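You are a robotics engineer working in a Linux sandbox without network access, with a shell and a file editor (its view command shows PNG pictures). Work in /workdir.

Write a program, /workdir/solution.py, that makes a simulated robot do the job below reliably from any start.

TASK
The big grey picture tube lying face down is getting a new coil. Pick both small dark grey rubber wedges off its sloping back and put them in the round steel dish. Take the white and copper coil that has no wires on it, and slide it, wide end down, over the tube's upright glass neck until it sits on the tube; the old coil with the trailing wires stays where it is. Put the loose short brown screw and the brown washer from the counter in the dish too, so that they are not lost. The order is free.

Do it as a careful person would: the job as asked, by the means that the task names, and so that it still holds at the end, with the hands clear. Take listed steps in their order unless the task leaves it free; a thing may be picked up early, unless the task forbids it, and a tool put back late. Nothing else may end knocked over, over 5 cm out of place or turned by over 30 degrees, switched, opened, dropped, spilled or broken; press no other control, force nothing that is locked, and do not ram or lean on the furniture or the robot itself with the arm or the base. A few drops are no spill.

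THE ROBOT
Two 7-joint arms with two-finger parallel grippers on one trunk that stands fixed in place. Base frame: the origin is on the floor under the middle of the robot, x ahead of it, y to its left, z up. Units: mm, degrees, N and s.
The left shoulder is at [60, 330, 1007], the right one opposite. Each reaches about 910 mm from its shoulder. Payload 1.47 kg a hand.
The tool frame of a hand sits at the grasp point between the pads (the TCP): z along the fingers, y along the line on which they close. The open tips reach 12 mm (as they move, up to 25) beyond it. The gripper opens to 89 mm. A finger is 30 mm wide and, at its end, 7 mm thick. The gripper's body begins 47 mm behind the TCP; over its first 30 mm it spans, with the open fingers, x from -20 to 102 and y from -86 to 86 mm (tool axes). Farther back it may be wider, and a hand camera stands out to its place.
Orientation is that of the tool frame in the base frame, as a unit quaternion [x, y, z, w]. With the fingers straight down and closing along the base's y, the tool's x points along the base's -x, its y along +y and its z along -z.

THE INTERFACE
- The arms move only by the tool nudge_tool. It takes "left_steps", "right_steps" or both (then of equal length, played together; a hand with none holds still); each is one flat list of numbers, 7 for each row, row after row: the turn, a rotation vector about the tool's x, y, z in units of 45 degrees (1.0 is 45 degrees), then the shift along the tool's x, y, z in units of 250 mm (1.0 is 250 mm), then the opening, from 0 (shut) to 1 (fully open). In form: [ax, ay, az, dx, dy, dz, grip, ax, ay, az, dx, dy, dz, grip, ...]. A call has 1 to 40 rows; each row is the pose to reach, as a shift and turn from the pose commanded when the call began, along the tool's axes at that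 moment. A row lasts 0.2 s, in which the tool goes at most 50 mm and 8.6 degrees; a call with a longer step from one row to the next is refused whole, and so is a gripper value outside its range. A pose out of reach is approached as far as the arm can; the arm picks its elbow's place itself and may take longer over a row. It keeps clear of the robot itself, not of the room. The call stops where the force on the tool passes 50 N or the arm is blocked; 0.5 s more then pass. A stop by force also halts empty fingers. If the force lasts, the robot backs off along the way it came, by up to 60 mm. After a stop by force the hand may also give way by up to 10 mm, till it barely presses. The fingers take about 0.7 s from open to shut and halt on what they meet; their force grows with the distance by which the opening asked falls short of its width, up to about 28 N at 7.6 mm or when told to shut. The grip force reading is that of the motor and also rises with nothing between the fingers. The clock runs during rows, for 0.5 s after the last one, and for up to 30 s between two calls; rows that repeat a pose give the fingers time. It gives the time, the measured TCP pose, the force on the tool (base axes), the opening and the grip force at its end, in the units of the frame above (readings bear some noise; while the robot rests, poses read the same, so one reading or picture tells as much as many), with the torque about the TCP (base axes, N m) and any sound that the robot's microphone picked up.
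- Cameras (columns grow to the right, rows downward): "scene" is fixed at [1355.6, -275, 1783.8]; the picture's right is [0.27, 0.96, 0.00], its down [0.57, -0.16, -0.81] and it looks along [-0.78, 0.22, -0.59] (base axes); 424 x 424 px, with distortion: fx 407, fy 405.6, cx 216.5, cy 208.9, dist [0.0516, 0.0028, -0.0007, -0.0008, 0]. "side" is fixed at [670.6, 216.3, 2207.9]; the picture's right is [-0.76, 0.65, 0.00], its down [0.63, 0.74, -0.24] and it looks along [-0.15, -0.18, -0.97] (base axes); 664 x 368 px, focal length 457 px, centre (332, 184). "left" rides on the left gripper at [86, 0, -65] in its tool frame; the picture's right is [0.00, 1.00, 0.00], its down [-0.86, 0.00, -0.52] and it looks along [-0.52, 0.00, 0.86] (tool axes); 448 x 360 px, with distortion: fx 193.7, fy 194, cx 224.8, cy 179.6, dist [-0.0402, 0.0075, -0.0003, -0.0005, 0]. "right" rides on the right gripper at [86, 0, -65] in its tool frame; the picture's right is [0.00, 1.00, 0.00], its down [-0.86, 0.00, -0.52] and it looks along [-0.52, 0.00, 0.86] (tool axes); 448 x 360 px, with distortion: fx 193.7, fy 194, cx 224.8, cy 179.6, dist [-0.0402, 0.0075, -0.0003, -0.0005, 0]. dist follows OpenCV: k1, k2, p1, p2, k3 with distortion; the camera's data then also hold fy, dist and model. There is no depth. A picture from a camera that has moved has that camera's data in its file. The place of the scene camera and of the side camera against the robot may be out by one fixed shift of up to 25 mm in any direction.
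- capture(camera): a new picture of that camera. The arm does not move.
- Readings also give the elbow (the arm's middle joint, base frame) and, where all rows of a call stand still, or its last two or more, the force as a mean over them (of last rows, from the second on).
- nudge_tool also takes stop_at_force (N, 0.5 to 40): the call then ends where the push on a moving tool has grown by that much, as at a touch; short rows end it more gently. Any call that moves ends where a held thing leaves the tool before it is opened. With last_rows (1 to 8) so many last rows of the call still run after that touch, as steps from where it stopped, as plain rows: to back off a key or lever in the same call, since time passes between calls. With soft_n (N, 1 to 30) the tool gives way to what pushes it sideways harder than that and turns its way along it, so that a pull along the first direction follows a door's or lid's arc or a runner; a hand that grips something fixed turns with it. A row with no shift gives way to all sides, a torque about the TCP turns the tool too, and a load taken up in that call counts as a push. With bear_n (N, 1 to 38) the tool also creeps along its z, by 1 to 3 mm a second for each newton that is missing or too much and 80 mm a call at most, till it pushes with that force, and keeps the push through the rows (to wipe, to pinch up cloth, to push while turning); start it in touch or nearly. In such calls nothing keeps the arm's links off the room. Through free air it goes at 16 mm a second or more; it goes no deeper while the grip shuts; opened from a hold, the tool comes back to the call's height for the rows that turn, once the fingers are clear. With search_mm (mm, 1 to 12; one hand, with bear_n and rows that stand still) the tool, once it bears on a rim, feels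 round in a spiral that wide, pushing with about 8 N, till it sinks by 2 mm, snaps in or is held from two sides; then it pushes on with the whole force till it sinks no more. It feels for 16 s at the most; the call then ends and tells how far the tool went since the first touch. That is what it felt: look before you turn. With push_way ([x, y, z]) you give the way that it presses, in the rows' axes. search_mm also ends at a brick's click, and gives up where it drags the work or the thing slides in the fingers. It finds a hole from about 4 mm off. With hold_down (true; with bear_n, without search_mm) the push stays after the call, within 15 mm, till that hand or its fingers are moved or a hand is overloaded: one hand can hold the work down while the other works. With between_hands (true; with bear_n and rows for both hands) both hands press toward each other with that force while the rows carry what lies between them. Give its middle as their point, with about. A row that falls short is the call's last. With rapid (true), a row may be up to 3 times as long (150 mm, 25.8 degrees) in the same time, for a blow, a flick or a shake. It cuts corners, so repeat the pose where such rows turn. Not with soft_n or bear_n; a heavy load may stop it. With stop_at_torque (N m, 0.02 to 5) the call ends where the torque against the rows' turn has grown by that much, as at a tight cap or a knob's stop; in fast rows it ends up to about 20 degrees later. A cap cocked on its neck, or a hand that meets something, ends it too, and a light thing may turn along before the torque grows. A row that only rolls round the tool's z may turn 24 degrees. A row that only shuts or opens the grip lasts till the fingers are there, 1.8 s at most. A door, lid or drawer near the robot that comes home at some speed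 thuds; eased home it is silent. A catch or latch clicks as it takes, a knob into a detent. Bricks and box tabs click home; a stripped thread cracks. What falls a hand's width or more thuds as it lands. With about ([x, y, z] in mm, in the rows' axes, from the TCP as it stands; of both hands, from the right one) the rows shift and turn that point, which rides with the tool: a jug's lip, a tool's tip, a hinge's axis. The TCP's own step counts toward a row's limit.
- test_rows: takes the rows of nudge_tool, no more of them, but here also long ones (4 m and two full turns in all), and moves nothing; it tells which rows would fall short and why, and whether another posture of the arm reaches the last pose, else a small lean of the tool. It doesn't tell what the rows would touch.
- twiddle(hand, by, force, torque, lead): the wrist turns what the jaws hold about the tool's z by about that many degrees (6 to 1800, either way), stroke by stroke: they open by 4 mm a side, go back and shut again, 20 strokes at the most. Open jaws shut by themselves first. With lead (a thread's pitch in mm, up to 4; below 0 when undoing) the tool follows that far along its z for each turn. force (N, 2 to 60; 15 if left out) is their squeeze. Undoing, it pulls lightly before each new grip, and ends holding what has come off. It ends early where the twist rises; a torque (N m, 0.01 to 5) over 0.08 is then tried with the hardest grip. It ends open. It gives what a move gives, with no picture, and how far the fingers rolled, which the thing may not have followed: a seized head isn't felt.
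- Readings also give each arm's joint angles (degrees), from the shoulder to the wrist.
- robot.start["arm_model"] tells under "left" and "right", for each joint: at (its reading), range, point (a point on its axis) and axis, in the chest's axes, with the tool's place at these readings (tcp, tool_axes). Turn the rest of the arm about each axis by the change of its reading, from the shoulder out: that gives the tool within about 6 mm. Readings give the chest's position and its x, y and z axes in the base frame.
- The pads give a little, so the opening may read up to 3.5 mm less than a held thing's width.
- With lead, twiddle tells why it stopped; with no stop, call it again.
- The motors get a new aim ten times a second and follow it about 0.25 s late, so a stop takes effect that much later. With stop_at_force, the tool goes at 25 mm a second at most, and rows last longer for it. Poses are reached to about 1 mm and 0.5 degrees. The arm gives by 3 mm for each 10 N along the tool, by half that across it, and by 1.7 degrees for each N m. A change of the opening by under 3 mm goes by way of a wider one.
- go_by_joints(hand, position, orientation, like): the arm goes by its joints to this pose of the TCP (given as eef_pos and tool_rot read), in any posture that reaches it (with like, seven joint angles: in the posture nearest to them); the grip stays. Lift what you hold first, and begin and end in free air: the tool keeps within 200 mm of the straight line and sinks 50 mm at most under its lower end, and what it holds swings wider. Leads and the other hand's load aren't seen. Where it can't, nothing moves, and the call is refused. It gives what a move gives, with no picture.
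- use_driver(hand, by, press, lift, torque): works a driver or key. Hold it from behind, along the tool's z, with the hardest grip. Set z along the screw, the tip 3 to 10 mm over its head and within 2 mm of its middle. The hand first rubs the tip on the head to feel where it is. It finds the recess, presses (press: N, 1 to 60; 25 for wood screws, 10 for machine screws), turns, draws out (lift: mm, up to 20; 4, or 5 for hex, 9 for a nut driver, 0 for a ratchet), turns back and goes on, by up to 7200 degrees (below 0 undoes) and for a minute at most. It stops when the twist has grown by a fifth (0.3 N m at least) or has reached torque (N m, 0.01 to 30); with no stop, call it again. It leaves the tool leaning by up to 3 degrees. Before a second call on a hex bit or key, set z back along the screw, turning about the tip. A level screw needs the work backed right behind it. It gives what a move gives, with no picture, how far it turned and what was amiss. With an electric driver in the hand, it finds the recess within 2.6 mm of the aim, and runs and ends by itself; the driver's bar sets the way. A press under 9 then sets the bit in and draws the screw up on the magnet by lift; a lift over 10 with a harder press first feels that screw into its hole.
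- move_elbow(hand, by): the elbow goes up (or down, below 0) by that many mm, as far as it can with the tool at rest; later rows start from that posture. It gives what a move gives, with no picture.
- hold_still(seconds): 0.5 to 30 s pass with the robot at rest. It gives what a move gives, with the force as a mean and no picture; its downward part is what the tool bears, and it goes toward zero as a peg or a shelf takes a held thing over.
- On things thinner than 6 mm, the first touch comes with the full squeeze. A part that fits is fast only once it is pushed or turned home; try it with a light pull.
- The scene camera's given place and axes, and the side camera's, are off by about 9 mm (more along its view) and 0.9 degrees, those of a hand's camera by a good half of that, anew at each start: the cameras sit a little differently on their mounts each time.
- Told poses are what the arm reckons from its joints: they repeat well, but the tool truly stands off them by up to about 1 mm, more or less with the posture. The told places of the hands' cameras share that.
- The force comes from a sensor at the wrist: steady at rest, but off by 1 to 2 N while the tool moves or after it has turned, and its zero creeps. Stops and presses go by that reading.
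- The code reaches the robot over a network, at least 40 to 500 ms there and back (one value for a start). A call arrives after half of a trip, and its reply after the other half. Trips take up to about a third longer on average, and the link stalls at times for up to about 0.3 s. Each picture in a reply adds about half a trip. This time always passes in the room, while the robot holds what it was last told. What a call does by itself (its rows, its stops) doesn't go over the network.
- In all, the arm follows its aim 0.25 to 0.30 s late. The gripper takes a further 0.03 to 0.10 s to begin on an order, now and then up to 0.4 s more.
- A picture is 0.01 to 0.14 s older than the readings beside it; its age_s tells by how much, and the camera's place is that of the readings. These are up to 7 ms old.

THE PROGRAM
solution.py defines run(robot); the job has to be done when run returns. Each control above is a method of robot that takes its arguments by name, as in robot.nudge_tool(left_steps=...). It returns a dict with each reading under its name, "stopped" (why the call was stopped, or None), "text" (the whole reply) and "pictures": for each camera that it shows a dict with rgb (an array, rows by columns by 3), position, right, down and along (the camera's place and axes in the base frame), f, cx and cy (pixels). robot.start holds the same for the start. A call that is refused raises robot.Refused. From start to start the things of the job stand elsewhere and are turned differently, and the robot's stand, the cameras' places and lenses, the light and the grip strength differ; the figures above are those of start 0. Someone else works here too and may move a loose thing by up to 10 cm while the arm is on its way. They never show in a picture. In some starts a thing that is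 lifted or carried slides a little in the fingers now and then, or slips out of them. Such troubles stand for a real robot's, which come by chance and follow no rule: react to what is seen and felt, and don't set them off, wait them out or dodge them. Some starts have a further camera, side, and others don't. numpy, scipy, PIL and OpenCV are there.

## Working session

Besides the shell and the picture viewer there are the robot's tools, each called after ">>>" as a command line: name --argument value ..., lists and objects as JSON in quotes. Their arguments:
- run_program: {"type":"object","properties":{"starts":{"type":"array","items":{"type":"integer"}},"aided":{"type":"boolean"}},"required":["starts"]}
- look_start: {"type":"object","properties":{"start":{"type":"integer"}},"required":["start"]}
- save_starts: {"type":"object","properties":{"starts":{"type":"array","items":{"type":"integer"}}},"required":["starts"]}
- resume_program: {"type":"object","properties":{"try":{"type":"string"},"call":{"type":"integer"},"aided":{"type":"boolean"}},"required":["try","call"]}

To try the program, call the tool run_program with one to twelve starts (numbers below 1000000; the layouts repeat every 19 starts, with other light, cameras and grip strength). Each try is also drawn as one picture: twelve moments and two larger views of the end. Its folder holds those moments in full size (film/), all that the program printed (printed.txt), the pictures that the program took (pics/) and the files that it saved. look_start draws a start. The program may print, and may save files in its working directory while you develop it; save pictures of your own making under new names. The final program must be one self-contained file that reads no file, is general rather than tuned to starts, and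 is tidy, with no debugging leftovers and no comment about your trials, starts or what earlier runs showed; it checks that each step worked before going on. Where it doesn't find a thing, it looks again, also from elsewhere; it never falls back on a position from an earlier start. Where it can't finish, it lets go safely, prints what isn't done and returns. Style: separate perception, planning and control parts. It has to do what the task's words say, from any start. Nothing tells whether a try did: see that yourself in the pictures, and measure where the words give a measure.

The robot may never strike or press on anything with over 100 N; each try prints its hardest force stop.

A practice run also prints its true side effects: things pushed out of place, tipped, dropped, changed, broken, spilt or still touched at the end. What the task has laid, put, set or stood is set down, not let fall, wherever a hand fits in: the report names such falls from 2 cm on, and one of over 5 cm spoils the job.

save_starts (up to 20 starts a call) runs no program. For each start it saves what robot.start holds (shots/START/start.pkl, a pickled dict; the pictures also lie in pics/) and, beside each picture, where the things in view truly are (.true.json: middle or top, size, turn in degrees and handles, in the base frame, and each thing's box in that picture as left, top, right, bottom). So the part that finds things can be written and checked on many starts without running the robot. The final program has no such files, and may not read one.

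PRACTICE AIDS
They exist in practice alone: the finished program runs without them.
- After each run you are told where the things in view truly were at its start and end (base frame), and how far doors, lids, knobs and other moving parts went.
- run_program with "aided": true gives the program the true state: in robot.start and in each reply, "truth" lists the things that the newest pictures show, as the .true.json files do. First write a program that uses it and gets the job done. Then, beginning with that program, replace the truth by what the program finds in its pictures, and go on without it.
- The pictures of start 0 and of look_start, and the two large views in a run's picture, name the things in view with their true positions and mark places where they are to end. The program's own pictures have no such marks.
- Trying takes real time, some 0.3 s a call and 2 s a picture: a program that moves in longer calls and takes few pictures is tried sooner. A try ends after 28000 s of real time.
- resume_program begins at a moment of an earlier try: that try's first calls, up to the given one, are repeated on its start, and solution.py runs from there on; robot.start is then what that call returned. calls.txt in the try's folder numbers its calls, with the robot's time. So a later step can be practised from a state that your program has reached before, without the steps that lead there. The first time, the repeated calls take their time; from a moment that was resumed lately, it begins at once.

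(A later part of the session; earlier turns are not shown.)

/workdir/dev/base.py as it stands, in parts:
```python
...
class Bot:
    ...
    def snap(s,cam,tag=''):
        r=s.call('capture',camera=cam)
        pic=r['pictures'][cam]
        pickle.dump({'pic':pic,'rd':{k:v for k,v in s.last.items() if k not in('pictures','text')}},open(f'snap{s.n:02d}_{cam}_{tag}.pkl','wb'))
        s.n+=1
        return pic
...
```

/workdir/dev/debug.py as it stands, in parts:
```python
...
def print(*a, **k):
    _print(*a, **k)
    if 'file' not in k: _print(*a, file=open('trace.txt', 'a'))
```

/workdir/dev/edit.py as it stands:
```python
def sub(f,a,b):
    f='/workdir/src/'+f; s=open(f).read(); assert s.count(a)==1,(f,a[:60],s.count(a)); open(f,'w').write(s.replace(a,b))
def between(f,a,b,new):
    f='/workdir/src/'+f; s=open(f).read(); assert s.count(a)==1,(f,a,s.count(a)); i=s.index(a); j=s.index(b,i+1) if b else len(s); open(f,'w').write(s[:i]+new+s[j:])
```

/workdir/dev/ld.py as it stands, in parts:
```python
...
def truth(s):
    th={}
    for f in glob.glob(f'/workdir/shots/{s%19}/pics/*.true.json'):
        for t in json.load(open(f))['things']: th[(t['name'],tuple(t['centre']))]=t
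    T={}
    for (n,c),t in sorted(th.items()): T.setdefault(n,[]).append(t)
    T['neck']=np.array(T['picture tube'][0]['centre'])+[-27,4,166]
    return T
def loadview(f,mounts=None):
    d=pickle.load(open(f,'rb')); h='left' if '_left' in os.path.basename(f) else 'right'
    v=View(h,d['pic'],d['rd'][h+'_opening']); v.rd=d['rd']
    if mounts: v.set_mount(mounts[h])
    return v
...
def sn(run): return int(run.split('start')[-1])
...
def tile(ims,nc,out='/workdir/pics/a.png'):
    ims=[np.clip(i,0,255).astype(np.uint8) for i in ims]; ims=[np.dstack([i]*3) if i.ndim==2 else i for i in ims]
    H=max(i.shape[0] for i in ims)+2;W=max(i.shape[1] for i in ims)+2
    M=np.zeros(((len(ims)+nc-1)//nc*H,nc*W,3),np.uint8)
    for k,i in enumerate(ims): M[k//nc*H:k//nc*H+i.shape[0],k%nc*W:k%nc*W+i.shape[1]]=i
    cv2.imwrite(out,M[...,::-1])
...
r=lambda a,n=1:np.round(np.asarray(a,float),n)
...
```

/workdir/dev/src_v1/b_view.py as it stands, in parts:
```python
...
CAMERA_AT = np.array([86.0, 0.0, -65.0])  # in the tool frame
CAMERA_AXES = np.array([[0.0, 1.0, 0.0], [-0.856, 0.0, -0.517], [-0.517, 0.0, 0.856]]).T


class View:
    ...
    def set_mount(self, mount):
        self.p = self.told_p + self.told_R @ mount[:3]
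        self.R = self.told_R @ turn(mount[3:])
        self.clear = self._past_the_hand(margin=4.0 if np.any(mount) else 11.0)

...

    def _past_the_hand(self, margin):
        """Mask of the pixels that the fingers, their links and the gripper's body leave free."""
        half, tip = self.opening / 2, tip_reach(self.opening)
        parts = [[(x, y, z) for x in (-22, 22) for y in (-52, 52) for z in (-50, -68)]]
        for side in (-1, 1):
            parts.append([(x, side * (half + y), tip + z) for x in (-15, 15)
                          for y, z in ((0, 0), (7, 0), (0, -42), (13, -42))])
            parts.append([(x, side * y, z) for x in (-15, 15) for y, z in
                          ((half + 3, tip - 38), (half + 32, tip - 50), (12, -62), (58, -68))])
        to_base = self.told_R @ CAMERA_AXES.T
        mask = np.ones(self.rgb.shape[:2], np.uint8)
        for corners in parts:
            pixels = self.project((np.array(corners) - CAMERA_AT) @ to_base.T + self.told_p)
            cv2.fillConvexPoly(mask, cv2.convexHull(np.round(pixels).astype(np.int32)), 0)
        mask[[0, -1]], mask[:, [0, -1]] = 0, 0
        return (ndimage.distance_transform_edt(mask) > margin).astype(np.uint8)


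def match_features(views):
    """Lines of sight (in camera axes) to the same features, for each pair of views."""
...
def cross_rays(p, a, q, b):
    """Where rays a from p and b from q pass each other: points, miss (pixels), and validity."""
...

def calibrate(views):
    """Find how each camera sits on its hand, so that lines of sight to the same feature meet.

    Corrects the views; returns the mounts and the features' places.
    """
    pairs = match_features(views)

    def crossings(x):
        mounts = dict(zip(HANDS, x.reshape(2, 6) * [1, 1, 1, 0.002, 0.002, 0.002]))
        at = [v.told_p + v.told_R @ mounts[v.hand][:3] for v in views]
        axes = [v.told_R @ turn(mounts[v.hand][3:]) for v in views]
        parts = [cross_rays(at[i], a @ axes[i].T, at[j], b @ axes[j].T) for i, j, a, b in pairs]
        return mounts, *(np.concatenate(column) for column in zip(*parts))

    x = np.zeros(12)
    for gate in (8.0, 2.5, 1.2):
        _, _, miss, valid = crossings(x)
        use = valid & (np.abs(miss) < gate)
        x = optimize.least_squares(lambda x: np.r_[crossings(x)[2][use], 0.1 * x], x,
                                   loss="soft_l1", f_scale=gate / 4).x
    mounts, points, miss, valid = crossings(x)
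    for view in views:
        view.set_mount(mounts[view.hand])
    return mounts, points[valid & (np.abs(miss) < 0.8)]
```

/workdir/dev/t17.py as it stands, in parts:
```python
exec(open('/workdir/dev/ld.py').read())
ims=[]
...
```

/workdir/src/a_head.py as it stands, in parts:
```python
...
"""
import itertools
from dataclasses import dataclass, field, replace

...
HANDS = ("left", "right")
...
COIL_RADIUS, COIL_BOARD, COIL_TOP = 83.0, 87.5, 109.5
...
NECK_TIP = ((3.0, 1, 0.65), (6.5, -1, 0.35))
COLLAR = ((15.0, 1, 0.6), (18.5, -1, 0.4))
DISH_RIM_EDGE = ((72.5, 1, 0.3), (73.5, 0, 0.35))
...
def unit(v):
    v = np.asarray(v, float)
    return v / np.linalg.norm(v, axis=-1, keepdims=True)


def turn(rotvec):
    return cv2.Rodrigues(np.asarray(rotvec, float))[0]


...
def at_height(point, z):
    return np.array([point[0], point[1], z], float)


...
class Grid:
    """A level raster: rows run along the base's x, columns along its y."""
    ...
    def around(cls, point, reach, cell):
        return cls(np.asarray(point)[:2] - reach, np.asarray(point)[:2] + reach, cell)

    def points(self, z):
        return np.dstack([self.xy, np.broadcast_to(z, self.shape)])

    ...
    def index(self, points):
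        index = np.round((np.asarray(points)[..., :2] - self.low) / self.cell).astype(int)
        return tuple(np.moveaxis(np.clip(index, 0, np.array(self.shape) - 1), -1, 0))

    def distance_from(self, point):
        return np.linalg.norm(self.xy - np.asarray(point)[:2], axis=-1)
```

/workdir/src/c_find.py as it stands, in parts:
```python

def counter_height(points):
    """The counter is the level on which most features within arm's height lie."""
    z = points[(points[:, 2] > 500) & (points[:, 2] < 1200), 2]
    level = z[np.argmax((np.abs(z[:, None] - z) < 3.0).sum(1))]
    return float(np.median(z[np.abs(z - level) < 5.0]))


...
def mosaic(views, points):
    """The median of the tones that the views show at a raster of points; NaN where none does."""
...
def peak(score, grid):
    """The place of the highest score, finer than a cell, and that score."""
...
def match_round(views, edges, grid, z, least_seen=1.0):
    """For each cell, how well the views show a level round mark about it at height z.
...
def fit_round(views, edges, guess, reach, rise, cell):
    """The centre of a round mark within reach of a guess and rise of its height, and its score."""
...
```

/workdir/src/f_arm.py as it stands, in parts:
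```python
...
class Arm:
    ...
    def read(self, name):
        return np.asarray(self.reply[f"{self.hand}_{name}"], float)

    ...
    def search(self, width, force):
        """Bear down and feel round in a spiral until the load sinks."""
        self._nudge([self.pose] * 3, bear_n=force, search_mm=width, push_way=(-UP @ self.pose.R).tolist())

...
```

View /workdir/pics/a.png

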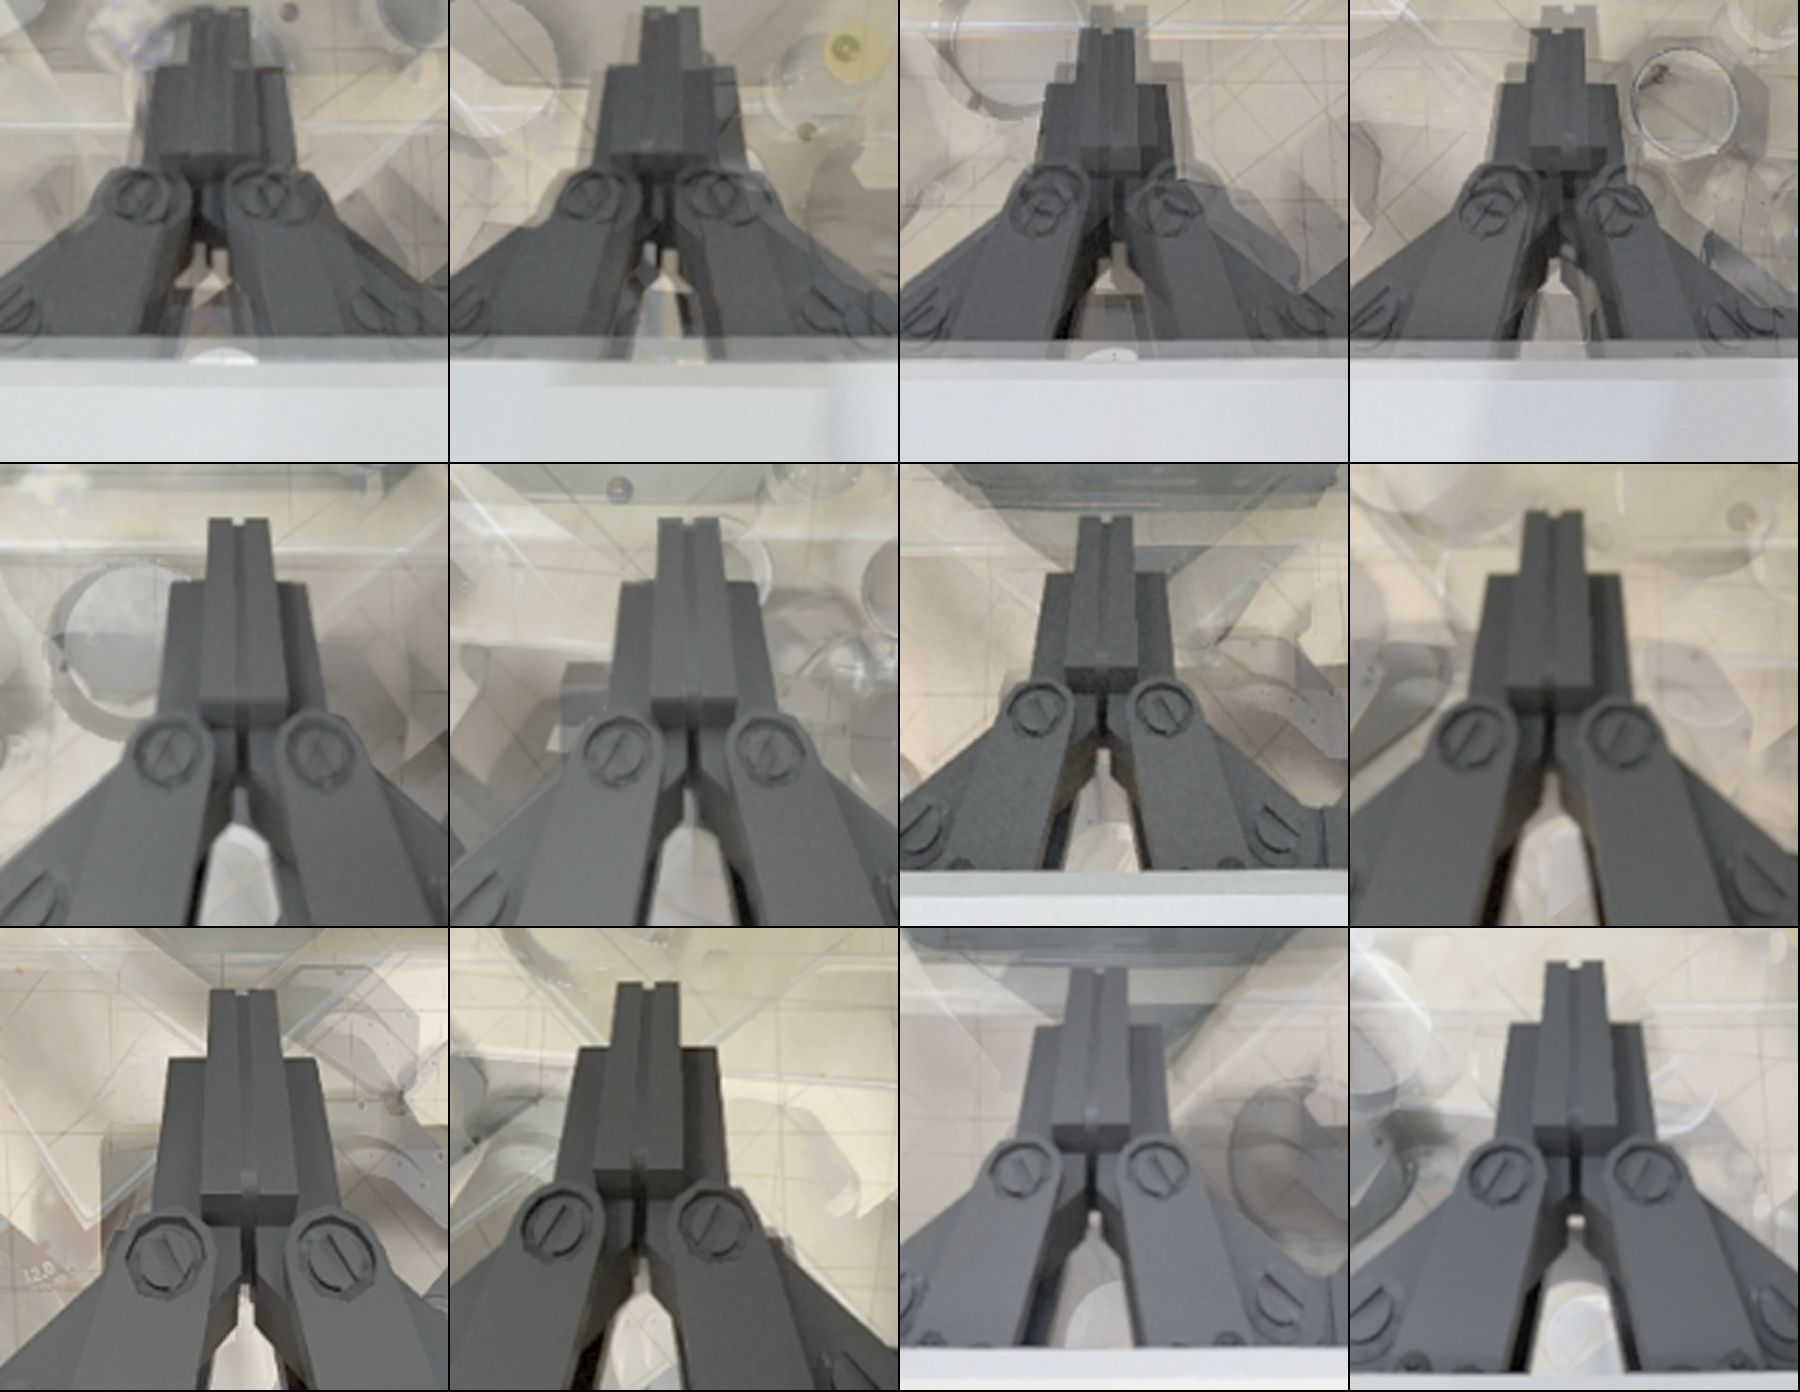

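View /workdir/pics/b.png

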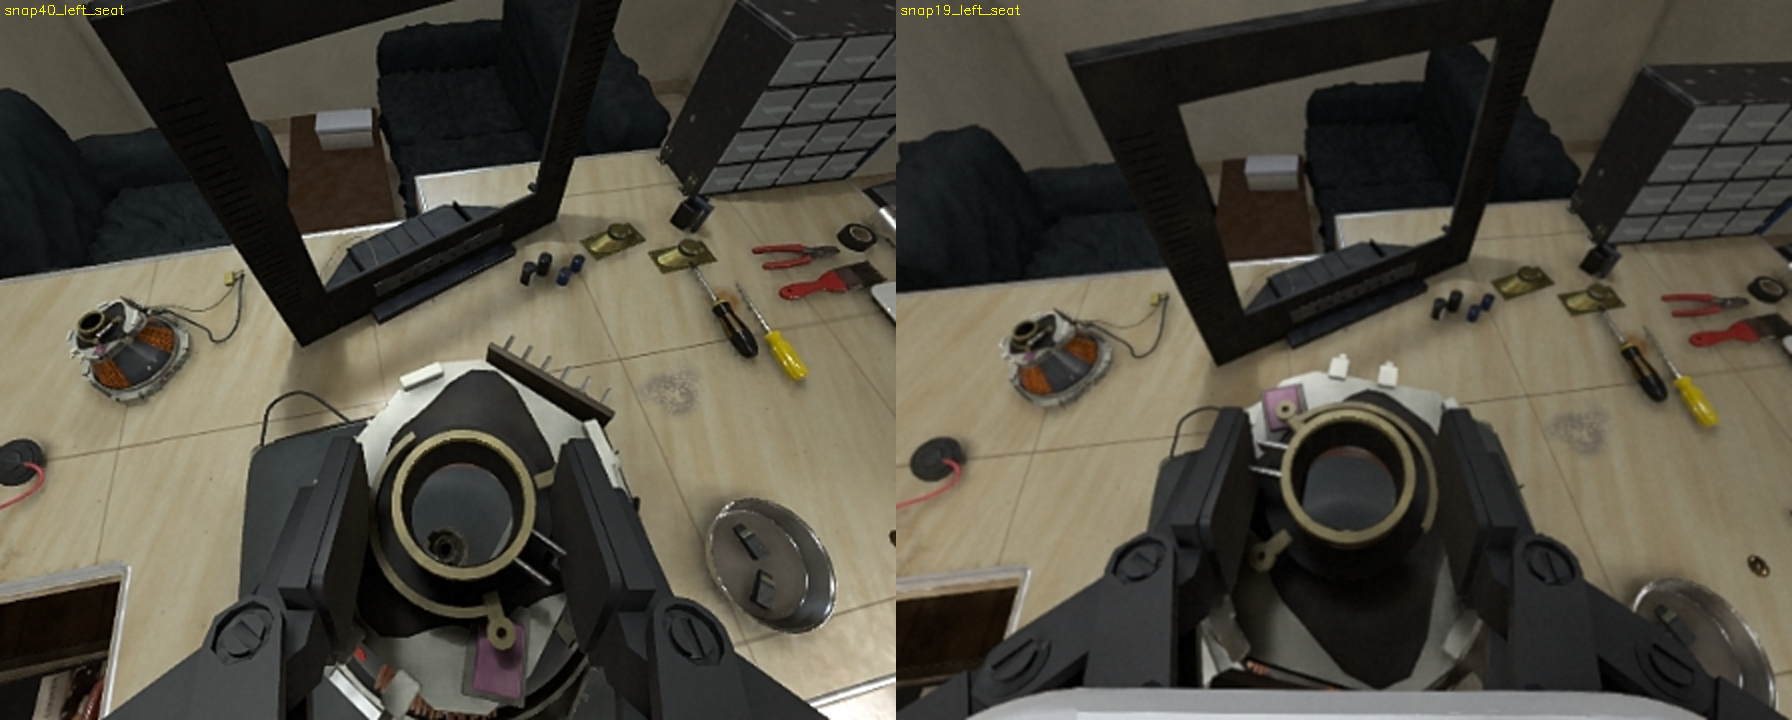

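```bash
cd /workdir && cat > dev/t18.py <<'EOF'
exec(open('/workdir/dev/ld.py').read())
import copy,re
def snaps(run,tag='survey'): return sorted(glob.glob(run+f'/snap*{tag}.pkl'),key=lambda f:int(re.search(r'snap(\d+)',f)[1]))
ALL=[x for x in sorted(glob.glob('/workdir/runs/0[012][0159]_start*')) if len(snaps(x))>=8 and x[-14:-8]!='runs/020']
def on_hand(view):
    v=copy.copy(view); v.p,v.R,v.clear=np.roll(CAMERA_AT,-1),np.roll(CAMERA_AXES,-1,0),np.ones_like(view.clear); return v
if __name__=='__main__':
  ims=[];prof=[]
  for run in ALL:
    V=[loadview(f) for f in snaps(run)[:8]]
    for h in HANDS:
        own=[on_hand(v) for v in V if v.hand==h]
        g=Grid((-28,-42),(28,2),0.25)
        sc=match_round(own,((3.2,-1,0.5),(4.4,1,0.5)),g,15.0)
        a,sa=peak(sc,g); b,sb=peak(sc*(g.distance_from(a)>12),g)
        if a[0]>b[0]: a,b,sa,sb=b,a,sb,sa
        print(run[-11:],h,r(a,2),r(b,2),r([sa,sb],2),r(np.linalg.norm(a-b),2))
        t=mosaic(own,g.points(15.0))[...,0]
        d=g.distance_from(a); prof.append([t[(d>k)&(d<k+.25)].mean()-t[d<7].mean() for k in np.arange(1,8,.25)])
        im=np.dstack([(t-np.median(t[d<7]))*200+128]*3).clip(0,255).astype(np.uint8).copy()
        for c in (a,b): cv2.circle(im,g.index(c)[::-1],2,(255,0,0),-1)
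        ims.append(im.transpose(1,0,2)[::-1])
  print(dict(zip(np.arange(1,8,.25).tolist(),r(np.mean(prof,0),2).tolist())))
  tile(ims,7)
EOF
python3 dev/t18.py
```

```text
/009_start1 left [-13.84 -14.87] [  5.16 -14.84] [0.86 0.86] 19.0
/009_start1 right [-11.18 -15.51] [  9.39 -15.59] [0.83 0.81] 20.57
009_start11 left [-11.01 -14.18] [  9.09 -14.12] [0.83 0.82] 20.1
009_start11 right [-12.35 -17.68] [  5.89 -17.68] [0.71 0.69] 18.24
009_start12 left [-11.61 -25.75] [  7.05 -25.55] [0.73 0.77] 18.66
009_start12 right [-13.19 -17.98] [  7.18 -18.1 ] [0.74 0.71] 20.36
009_start14 left [-14.94 -14.83] [  5.53 -14.73] [0.79 0.78] 20.47
009_start14 right [-10.44 -26.94] [  9.42 -26.96] [0.85 0.83] 19.85
009_start17 left [-10.14 -10.35] [  9.4  -10.37] [0.86 0.84] 19.54
009_start17 right [ -9.42 -22.45] [ 11.89 -22.4 ] [0.63 0.59] 21.31
/009_start2 left [ -7.32 -28.7 ] [ 12.05 -28.9 ] [0.87 0.85] 19.37
/009_start2 right [ -7.09 -28.  ] [ 12.2  -28.07] [0.85 0.83] 19.29
/009_start3 left [ -3.91 -30.64] [ 15.05 -30.6 ] [0.8  0.81] 18.96
/009_start3 right [ -8.39 -27.55] [ 11.48 -27.34] [0.83 0.81] 19.87
/009_start5 left [ -9.96 -14.77] [  9.67 -14.88] [0.81 0.77] 19.63
/009_start5 right [-10.55 -15.82] [  8.83 -15.64] [0.87 0.84] 19.38
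/009_start7 left [-10.43 -23.34] [ 10.32 -23.38] [0.69 0.69] 20.75
/009_start7 right [-10.77 -21.4 ] [  9.97 -21.42] [0.75 0.74] 20.73
/009_start8 left [-10.77 -26.79] [ 10.52 -26.53] [0.69 0.61] 21.3
/009_start8 right [ -9.47 -22.23] [ 10.85 -22.35] [0.84 0.79] 20.32
/010_start3 left [ -3.88 -30.63] [ 15.03 -30.6 ] [0.78 0.81] 18.91
/010_start3 right [ -8.38 -27.54] [ 11.49 -27.34] [0.82 0.81] 19.87
011_start19 left [ -7.54 -25.84] [ 11.2  -25.76] [0.81 0.82] 18.74
011_start19 right [-13.69 -25.79] [  6.19 -25.87] [0.78 0.79] 19.88
011_start20 left [-10.68 -28.21] [ 10.12 -28.24] [0.71 0.71] 20.81
011_start20 right [ -6.29 -23.72] [ 13.32 -23.62] [0.82 0.79] 19.61
011_start21 left [-11.95 -25.42] [  5.84 -25.39] [0.59 0.59] 17.8
011_start21 right [-11.96 -25.59] [  7.94 -25.64] [0.86 0.88] 19.91
011_start23 left [-12.03 -22.9 ] [  5.41 -22.79] [0.46 0.45] 17.44
011_start23 right [-13.31 -26.55] [  6.21 -26.4 ] [0.88 0.88] 19.52
011_start24 left [ -5.25 -18.36] [ 14.41 -18.46] [0.86 0.83] 19.67
011_start24 right [ -7.15 -18.43] [ 11.28 -18.41] [0.79 0.79] 18.44
011_start27 left [-11.37 -26.  ] [  9.19 -26.21] [0.6  0.63] 20.56
011_start27 right [-13.43 -19.3 ] [  7.26 -18.94] [0.69 0.66] 20.69
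025_start25 left [-11.1  -23.22] [  7.65 -23.05] [0.84 0.85] 18.76
025_start25 right [ -7.99 -22.07] [ 11.5  -22.05] [0.91 0.9 ] 19.49
025_start26 left [ -7.13 -32.85] [ 13.46 -32.97] [0.54 0.59] 20.59
025_start26 right [-14.76 -29.38] [  5.01 -29.32] [0.82 0.78] 19.77
025_start28 left [-14.29 -22.19] [  4.5  -22.06] [0.81 0.84] 18.8
025_start28 right [ -9.85 -22.88] [  9.91 -22.78] [0.86 0.86] 19.77
025_start29 left [-10.93 -19.99] [  9.81 -20.08] [0.76 0.73] 20.74
025_start29 right [ -9.84 -25.75] [  9.29 -25.71] [0.85 0.84] 19.13
{1.0: -0.05, 1.25: -0.01, 1.5: 0.03, 1.75: 0.06, 2.0: 0.08, 2.25: 0.09, 2.5: 0.07, 2.75: -0.01, 3.0: -0.13, 3.25: -0.29, 3.5: -0.43, 3.75: -0.46, 4.0: -0.38, 4.25: -0.21, 4.5: -0.03, 4.75: 0.09, 5.0: 0.15, 5.25: 0.16, 5.5: 0.17, 5.75: 0.16, 6.0: 0.14, 6.25: 0.12, 6.5: 0.1, 6.75: 0.11, 7.0: 0.1, 7.25: 0.11, 7.5: 0.11, 7.75: 0.11}
```

View /workdir/pics/a.png

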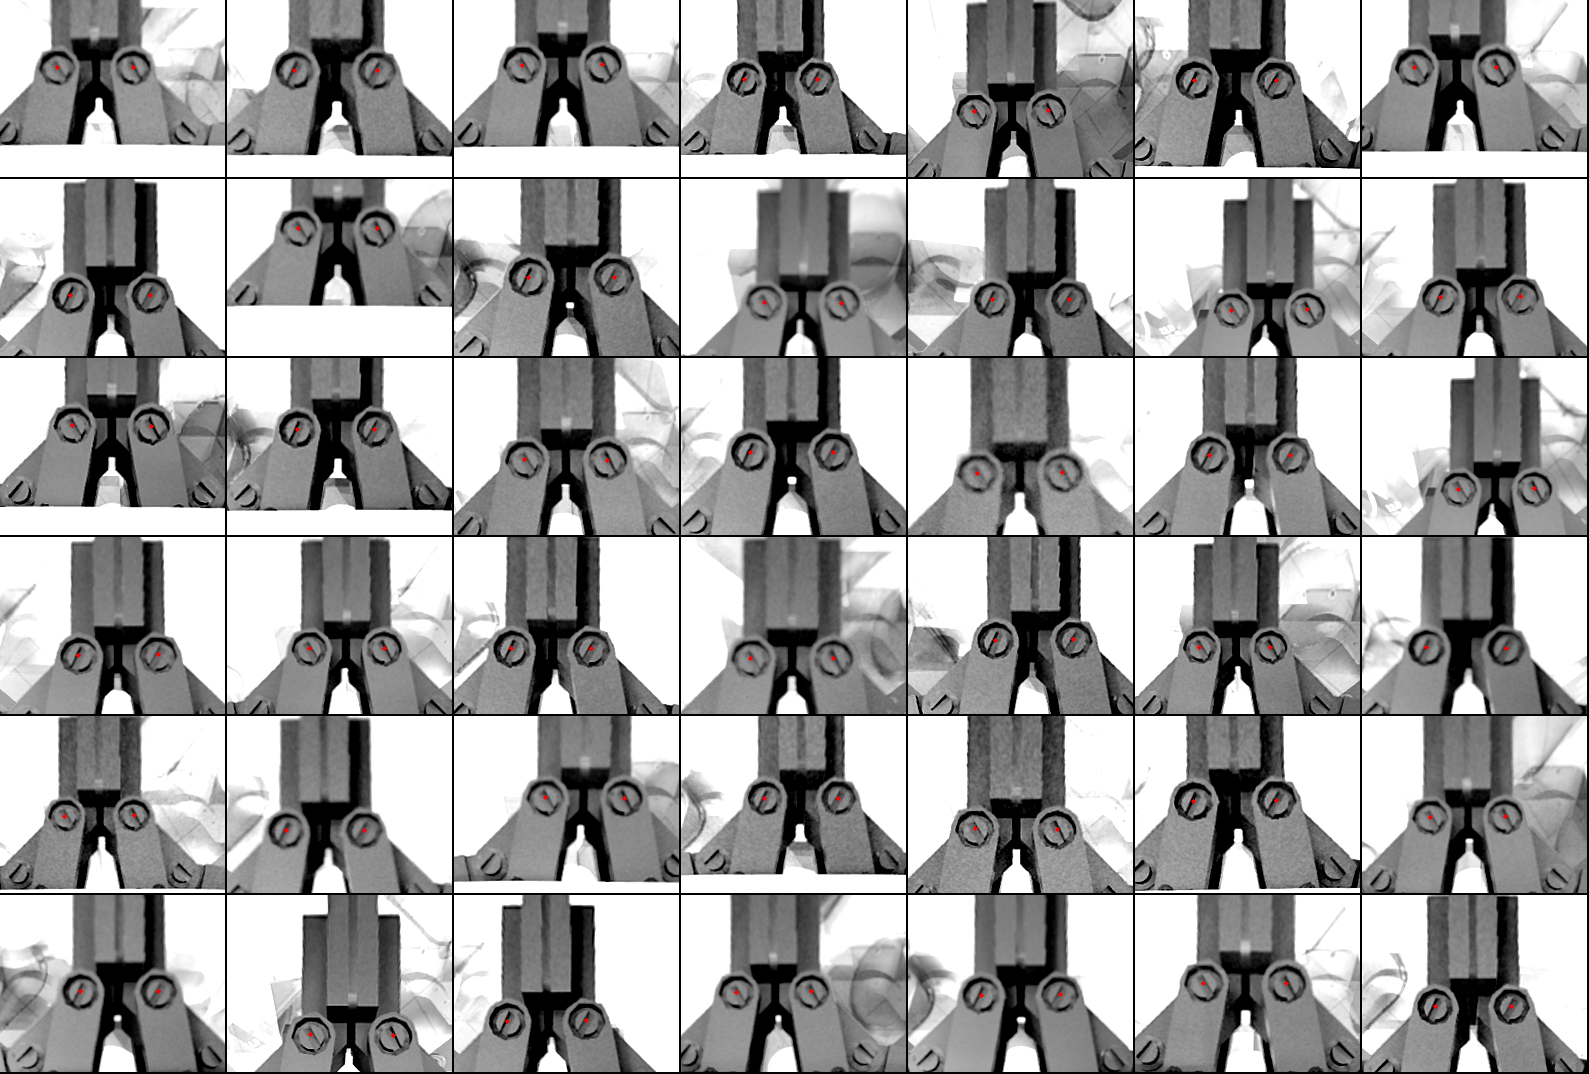

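```bash
cd /workdir && cat > dev/t19.py <<'EOF'
__name__='x'; exec(open('/workdir/dev/t18.py').read())
KN=((3.1,-1,0.5),(4.3,1,0.5))
def knuckles(own):
    own=[on_hand(v) for v in own]
    g=Grid((-30,-46),(30,2),0.3)
    sc=match_round(own,KN,g,15.0)
    a,_=peak(sc,g); b,_=peak(sc*(g.distance_from(a)>12),g)
    out=[fit_round(own,KN,at_height(c,15.0),1.5,6,0.2) for c in sorted((a,b),key=lambda c:c[0])]
    return unit(np.array([p for p,s in out])-own[0].p)@own[0].R,[s for p,s in out],[p[2] for p,s in out]
D={}
for run in ALL:
    V=[loadview(f) for f in snaps(run)[:8]]
    m,P=calibrate(V); e=dict(m=m,z=counter_height(P))
    for v in V: v.set_mount(np.zeros(6))
    e['pairs']=match_features(V); e['told']=[(v.hand,v.told_p,v.told_R) for v in V]
    for h in HANDS:
        rays,sc,zs=knuckles([v for v in V if v.hand==h]); e[h]=rays
        c=CAMERA_AT+CAMERA_AXES@m[h][:3]; d=rays@turn(m[h][3:]).T@CAMERA_AXES.T
        p=c+d*((15-c[0])/d[:,:1]); e['p'+h]=[p[:,1].mean(),p[1,1]-p[0,1],p[:,2].mean(),p[1,2]-p[0,2]]
        print(run[-11:],h,r(sc,2),zs,r(e['p'+h],2))
    D[run]=e
for h in HANDS: A=np.array([e['p'+h] for e in D.values()]); print(h,r(A.mean(0),2),r(np.median(A,0),2),r(A.std(0),2))
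pickle.dump(D,open('/workdir/dev/knuck.cache','wb'))
EOF
python3 dev/t19.py
```

```text
/009_start1 left [0.9  0.89] [np.float64(16.5), np.float64(16.5)] [ -0.2   20.02 -24.95   0.08]
/009_start1 right [0.9  0.89] [np.float64(21.0), np.float64(19.5)] [  0.3   19.51 -22.63   0.02]
009_start11 left [0.88 0.87] [np.float64(19.5), np.float64(19.5)] [  1.25  19.07 -24.04   0.04]
009_start11 right [0.83 0.85] [np.float64(12.0), np.float64(12.0)] [ -1.22  19.69 -23.42   0.05]
009_start12 left [0.77 0.8 ] [np.float64(15.0), np.float64(15.0)] [  0.4   19.35 -22.93   0.11]
009_start12 right [0.81 0.78] [np.float64(19.5), np.float64(19.5)] [  1.15  19.85 -18.93   0.05]
009_start14 left [0.88 0.88] [np.float64(21.0), np.float64(21.0)] [  0.5   19.1  -23.91  -0.04]
009_start14 right [0.87 0.85] [np.float64(18.0), np.float64(19.5)] [  0.67  20.25 -26.76  -0.1 ]
009_start17 left [0.89 0.88] [np.float64(18.0), np.float64(18.0)] [  0.41  19.23 -24.28   0.06]
009_start17 right [0.83 0.78] [np.float64(21.0), np.float64(21.0)] [ -0.13  19.32 -21.18  -0.09]
/009_start2 left [0.88 0.87] [np.float64(16.5), np.float64(18.0)] [  0.45  19.92 -19.58  -0.03]
/009_start2 right [0.86 0.85] [np.float64(16.5), np.float64(16.5)] [  1.53  19.57 -21.86   0.02]
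/009_start3 left [0.82 0.83] [np.float64(16.5), np.float64(16.5)] [  0.05  19.52 -21.96  -0.05]
/009_start3 right [0.86 0.85] [np.float64(19.5), np.float64(19.5)] [ -0.13  19.42 -21.43  -0.03]
/009_start5 left [0.83 0.82] [np.float64(18.0), np.float64(19.5)] [  0.47  19.14 -21.75   0.03]
/009_start5 right [0.88 0.86] [np.float64(18.0), np.float64(16.5)] [ -1.26  19.27 -23.36   0.06]
/009_start7 left [0.8  0.82] [np.float64(21.0), np.float64(21.0)] [  0.77  19.43 -23.1    0.03]
/009_start7 right [0.87 0.85] [np.float64(21.0), np.float64(21.0)] [  2.28  19.28 -23.43   0.03]
/009_start8 left [0.84 0.8 ] [np.float64(21.0), np.float64(21.0)] [  1.33  19.59 -23.2    0.04]
/009_start8 right [0.89 0.85] [np.float64(19.5), np.float64(19.5)] [  0.44  19.31 -24.07  -0.01]
/010_start3 left [0.82 0.83] [np.float64(16.5), np.float64(16.5)] [  0.17  19.46 -23.28  -0.04]
/010_start3 right [0.85 0.85] [np.float64(19.5), np.float64(19.5)] [  0.99  19.63 -22.01  -0.01]
011_start19 left [0.84 0.84] [np.float64(15.0), np.float64(15.0)] [  0.22  19.32 -24.27  -0.07]
011_start19 right [0.8  0.81] [np.float64(18.0), np.float64(19.5)] [  1.46  19.61 -25.36   0.01]
011_start20 left [0.82 0.84] [np.float64(21.0), np.float64(21.0)] [ -0.31  19.92 -24.31  -0.06]
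011_start20 right [0.82 0.82] [np.float64(18.0), np.float64(18.0)] [ -0.33  19.45 -24.55  -0.09]
011_start21 left [0.83 0.83] [np.float64(10.5), np.float64(12.0)] [  0.01  19.44 -24.86  -0.02]
011_start21 right [0.88 0.9 ] [np.float64(18.0), np.float64(18.0)] [  0.34  19.27 -25.32  -0.04]
011_start23 left [0.84 0.86] [np.float64(9.0), np.float64(9.0)] [ -0.05  19.5  -24.48   0.1 ]
011_start23 right [0.89 0.9 ] [np.float64(18.0), np.float64(18.0)] [  0.03  18.95 -23.66   0.03]
011_start24 left [0.89 0.86] [np.float64(18.0), np.float64(19.5)] [  1.03  19.49 -20.88   0.06]
011_start24 right [0.88 0.9 ] [np.float64(13.5), np.float64(12.0)] [  1.66  19.62 -20.99   0.05]
011_start27 left [0.7  0.76] [np.float64(21.0), np.float64(21.0)] [ -0.28  19.49 -23.77  -0.04]
011_start27 right [0.8  0.78] [np.float64(21.0), np.float64(21.0)] [  2.    19.46 -23.01   0.01]
025_start25 left [0.89 0.88] [np.float64(15.0), np.float64(15.0)] [ -0.08  19.63 -22.3    0.01]
025_start25 right [0.92 0.91] [np.float64(18.0), np.float64(16.5)] [  1.24  19.51 -21.13  -0.03]
025_start26 left [0.66 0.68] [np.float64(21.0), np.float64(21.0)] [ -1.97  20.6  -20.95  -0.21]
025_start26 right [0.85 0.81] [np.float64(18.0), np.float64(19.5)] [ -0.11  19.86 -23.29  -0.18]
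025_start28 left [0.86 0.87] [np.float64(15.0), np.float64(15.0)] [ -0.02  19.53 -23.79   0.07]
025_start28 right [0.89 0.89] [np.float64(18.0), np.float64(18.0)] [  1.79  19.83 -23.89   0.02]
025_start29 left [0.88 0.86] [np.float64(21.0), np.float64(21.0)] [  1.02  19.69 -23.79   0.05]
025_start29 right [0.86 0.85] [np.float64(15.0), np.float64(16.5)] [  0.46  19.79 -22.96  -0.01]
left [  0.25  19.55 -23.16   0.01] [  0.22  19.49 -23.77   0.03] [0.69 0.34 1.4  0.07]
right [  0.63  19.54 -23.01  -0.01] [  0.46  19.51 -23.29   0.01] [0.97 0.27 1.73 0.06]
```

```bash
cd /workdir && python3 - <<'EOF'
exec(open('/workdir/dev/edit.py').read())
sub('a_head.py','import itertools\n','import copy\nimport itertools\n')
sub('a_head.py','COLLAR = (','KNUCKLE_SCREW = ((3.25, -1, 0.5), (4.5, 1, 0.5))\nCOLLAR = (')
sub('b_view.py','''CAMERA_AXES = np.array([[0.0, 1.0, 0.0], [-0.856, 0.0, -0.517], [-0.517, 0.0, 0.856]]).T
''','''CAMERA_AXES = np.array([[0.0, 1.0, 0.0], [-0.856, 0.0, -0.517], [-0.517, 0.0, 0.856]]).T
KNUCKLES = np.array([[15.0, -9.4, -23.1], [15.0, 10.15, -23.1]])  # screws on the shut fingers
''')
sub('b_view.py','''    def _past_the_hand(self, margin):''','''    def of_the_hand(self):
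        """The same picture, placed in the frame of the tool's y, z and x."""
        view = copy.copy(self)
        view.p, view.R = np.roll(CAMERA_AT, -1), np.roll(CAMERA_AXES, -1, axis=0)
        view.clear = np.ones_like(self.clear)
        return view

    def _past_the_hand(self, margin):''')
between('b_view.py','def calibrate(views):','def counter_height','''def sight_knuckles(views):
    """Lines of sight (in camera axes) to the two knuckle screws of one shut hand; or None."""
    views, middle = [view.of_the_hand() for view in views], np.roll(KNUCKLES.mean(0), -1)
    grid = Grid.around(middle, 28, 0.3)
    scores = match_round(views, KNUCKLE_SCREW, grid, middle[2])
    first, _ = peak(scores, grid)
    second, _ = peak(scores * (np.abs(grid.distance_from(first) - 19.5) < 4), grid)
    screws, fits = zip(*(fit_round(views, KNUCKLE_SCREW, at_height(place, middle[2]), 1.5, 9, 0.2)
                         for place in sorted((first, second), key=lambda place: place[0])))
    return unit(np.array(screws) - views[0].p) @ views[0].R if min(fits) > 0.5 else None


def calibrate(views):
    """Find how each camera sits on its hand.

    Lines of sight to the same feature have to meet, and those to the knuckles to hit them.
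    Corrects the views; returns the mounts and the features' places.
    """
    pairs = match_features(views)
    knuckles = {hand: sight_knuckles([view for view in views if view.hand == hand]) for hand in HANDS}

    def mounts_of(x):
        return dict(zip(HANDS, x.reshape(2, 6) * [1, 1, 1, 0.002, 0.002, 0.002]))

    def crossings(mounts):
        at = [v.told_p + v.told_R @ mounts[v.hand][:3] for v in views]
        axes = [v.told_R @ turn(mounts[v.hand][3:]) for v in views]
        parts = [cross_rays(at[i], a @ axes[i].T, at[j], b @ axes[j].T) for i, j, a, b in pairs]
        return [np.concatenate(column) for column in zip(*parts)]

    def misfits(x, use):
        mounts = mounts_of(x)
        parts = [crossings(mounts)[1][use], 0.1 * x]
        for hand, mount in mounts.items():
            if knuckles[hand] is not None:
                sights = unit(((KNUCKLES - CAMERA_AT) @ CAMERA_AXES - mount[:3]) @ turn(mount[3:]))
                parts.append(KW * np.ravel(sights - knuckles[hand]))
        return np.concatenate(parts)

    x = optimize.least_squares(misfits, np.zeros(12), args=([],)).x
    for gate in (8.0, 2.5, 1.2):
        _, miss, valid = crossings(mounts_of(x))
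        x = optimize.least_squares(misfits, x, args=(valid & (np.abs(miss) < gate),),
                                   loss="soft_l1", f_scale=gate / 4).x
    mounts = mounts_of(x)
    points, miss, valid = crossings(mounts)
    for view in views:
        view.set_mount(mounts[view.hand])
    return mounts, points[valid & (np.abs(miss) < 0.8)]


''')
EOF
cat > dev/t20.py <<'EOF'
__name__='x'; exec(open('/workdir/dev/t18.py').read())
trace=lambda *a:None
import functools
_mf,_sk=match_features,sight_knuckles; C={}
VS={run:[loadview(f) for f in snaps(run)[:8]] for run in ALL}
def ev(tag):
    global match_features,sight_knuckles
    E=[]
    for run,V in VS.items():
        for v in V: v.set_mount(np.zeros(6))
        if run not in C: C[run]=(_mf(V),{h:_sk([v for v in V if v.hand==h]) for h in HANDS})
        match_features=lambda V:C[run][0]; sight_knuckles=lambda V:C[run][1][V[0].hand]
        m,P=calibrate(V); z=counter_height(P); T=truth(sn(run))
        tip,sc=fit_round(V,NECK_TIP,T['neck'],10,9,0.5)
        c=np.array(T['spare yoke'][0]['centre']); c[2]=900+COIL_TOP
        top,s2=fit_round(V,COLLAR,c,12,9,0.7)
        E.append([z-900,*(tip-T['neck']),sc,*(top-c),s2,len(P)])
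    E=np.array(E); print(tag,'mean',r(E.mean(0),2),'\n   std',r(E.std(0),2),'\n   max',r(np.abs(E-E.mean(0)).max(0),2),'\n   26',r(E[-3],2),flush=True)
for KW in (0,300,1000,3000): ev(KW)
EOF
python3 dev/t20.py
```

```text
Traceback (most recent call last):
  File "<stdin>", line 16, in <module>
  File "<string>", line 4, in between
ValueError: substring not found
Traceback (most recent call last):
  File "/workdir/dev/t20.py", line 4, in <module>
    _mf,_sk=match_features,sight_knuckles; C={}
                           ^^^^^^^^^^^^^^
NameError: name 'sight_knuckles' is not defined
```

```bash
cd /workdir && tail -5 src/b_view.py; head -4 src/c_find.py; python3 - <<'EOF'
exec(open('/workdir/dev/edit.py').read())
between('b_view.py','def calibrate(views):',None,'''def sight_knuckles(views):
    """Lines of sight (in camera axes) to the two knuckle screws of one shut hand; or None."""
    views, middle = [view.of_the_hand() for view in views], np.roll(KNUCKLES.mean(0), -1)
    grid = Grid.around(middle, 28, 0.3)
    scores = match_round(views, KNUCKLE_SCREW, grid, middle[2])
    first, _ = peak(scores, grid)
    second, _ = peak(scores * (np.abs(grid.distance_from(first) - 19.5) < 4), grid)
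    screws, fits = zip(*(fit_round(views, KNUCKLE_SCREW, at_height(place, middle[2]), 1.5, 9, 0.2)
                         for place in sorted((first, second), key=lambda place: place[0])))
    return unit(np.array(screws) - views[0].p) @ views[0].R if min(fits) > 0.5 else None


def calibrate(views):
    """Find how each camera sits on its hand.

    Lines of sight to the same feature have to meet, and those to the knuckles to hit them.
    Corrects the views; returns the mounts and the features' places.
    """
    pairs = match_features(views)
    knuckles = {hand: sight_knuckles([view for view in views if view.hand == hand]) for hand in HANDS}

    def mounts_of(x):
        return dict(zip(HANDS, x.reshape(2, 6) * [1, 1, 1, 0.002, 0.002, 0.002]))

    def crossings(mounts):
        at = [v.told_p + v.told_R @ mounts[v.hand][:3] for v in views]
        axes = [v.told_R @ turn(mounts[v.hand][3:]) for v in views]
        parts = [cross_rays(at[i], a @ axes[i].T, at[j], b @ axes[j].T) for i, j, a, b in pairs]
        return [np.concatenate(column) for column in zip(*parts)]

    def misfits(x, use):
        mounts = mounts_of(x)
        parts = [crossings(mounts)[1][use], 0.1 * x]
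        for hand, mount in mounts.items():
            if knuckles[hand] is not None:
                sights = unit(((KNUCKLES - CAMERA_AT) @ CAMERA_AXES - mount[:3]) @ turn(mount[3:]))
                parts.append(KW * np.ravel(sights - knuckles[hand]))
        return np.concatenate(parts)

    x = optimize.least_squares(misfits, np.zeros(12), args=([],)).x
    for gate in (8.0, 2.5, 1.2):
        _, miss, valid = crossings(mounts_of(x))
        x = optimize.least_squares(misfits, x, args=(valid & (np.abs(miss) < gate),),
                                   loss="soft_l1", f_scale=gate / 4).x
    mounts = mounts_of(x)
    points, miss, valid = crossings(mounts)
    for view in views:
        view.set_mount(mounts[view.hand])
    return mounts, points[valid & (np.abs(miss) < 0.8)]
''')
EOF
python3 dev/t20.py
```

```text
                                   loss="soft_l1", f_scale=gate / 4).x
    mounts, points, miss, valid = crossings(x)
    for view in views:
        view.set_mount(mounts[view.hand])
    return mounts, points[valid & (np.abs(miss) < 0.8)]


def counter_height(points):
    """The counter is the level on which most features within arm's height lie."""
0 mean [  0.81  -0.06  -0.04  -1.5    0.89   0.3   -0.05  -0.93   0.69 633.38] 
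   std [ 1.4   1.31  0.94  0.93  0.03  1.19  1.28  1.27  0.05 81.09] 
   max [  4.44   4.48   2.31   1.5    0.07   2.78   2.59   2.43   0.09 163.62] 
   26 [  5.25   4.42   1.67  -1.5    0.89   1.94  -2.65  -3.     0.6  555.  ]
300 mean [  1.27   0.07  -0.18  -1.5    0.89   0.32   0.02  -0.93   0.69 631.95] 
   std [ 1.52  1.26  0.78  0.65  0.03  0.95  1.27  1.42  0.05 81.27] 
   max [  2.77   5.05   1.92   1.5    0.06   1.52   2.68   2.43   0.1  166.05] 
   26 [  3.63   5.11  -0.44  -3.     0.85   1.63  -2.49  -3.     0.59 548.  ]
1000 mean [  1.3    0.01  -0.13  -1.5    0.89   0.36   0.04  -1.     0.69 631.86] 
   std [ 1.59  1.08  0.75  0.93  0.03  0.99  1.24  1.41  0.05 82.06] 
   max [  3.4    4.3    1.84   3.     0.06   1.65   2.88   2.5    0.12 165.14] 
   26 [  4.32   4.3   -0.36  -4.5    0.83   1.25  -1.83  -3.     0.57 546.  ]
3000 mean [  1.06   0.02  -0.13  -1.5    0.89   0.36   0.05  -1.     0.69 631.52] 
   std [ 1.83  0.99  0.72  0.93  0.03  0.98  1.09  1.41  0.06 82.31] 
   max [  4.58   3.88   1.77   3.     0.09   1.62   2.73   2.5    0.15 165.48] 
   26 [  5.64   3.89   0.31  -4.5    0.8    1.47  -1.06  -3.     0.54 543.  ]
```

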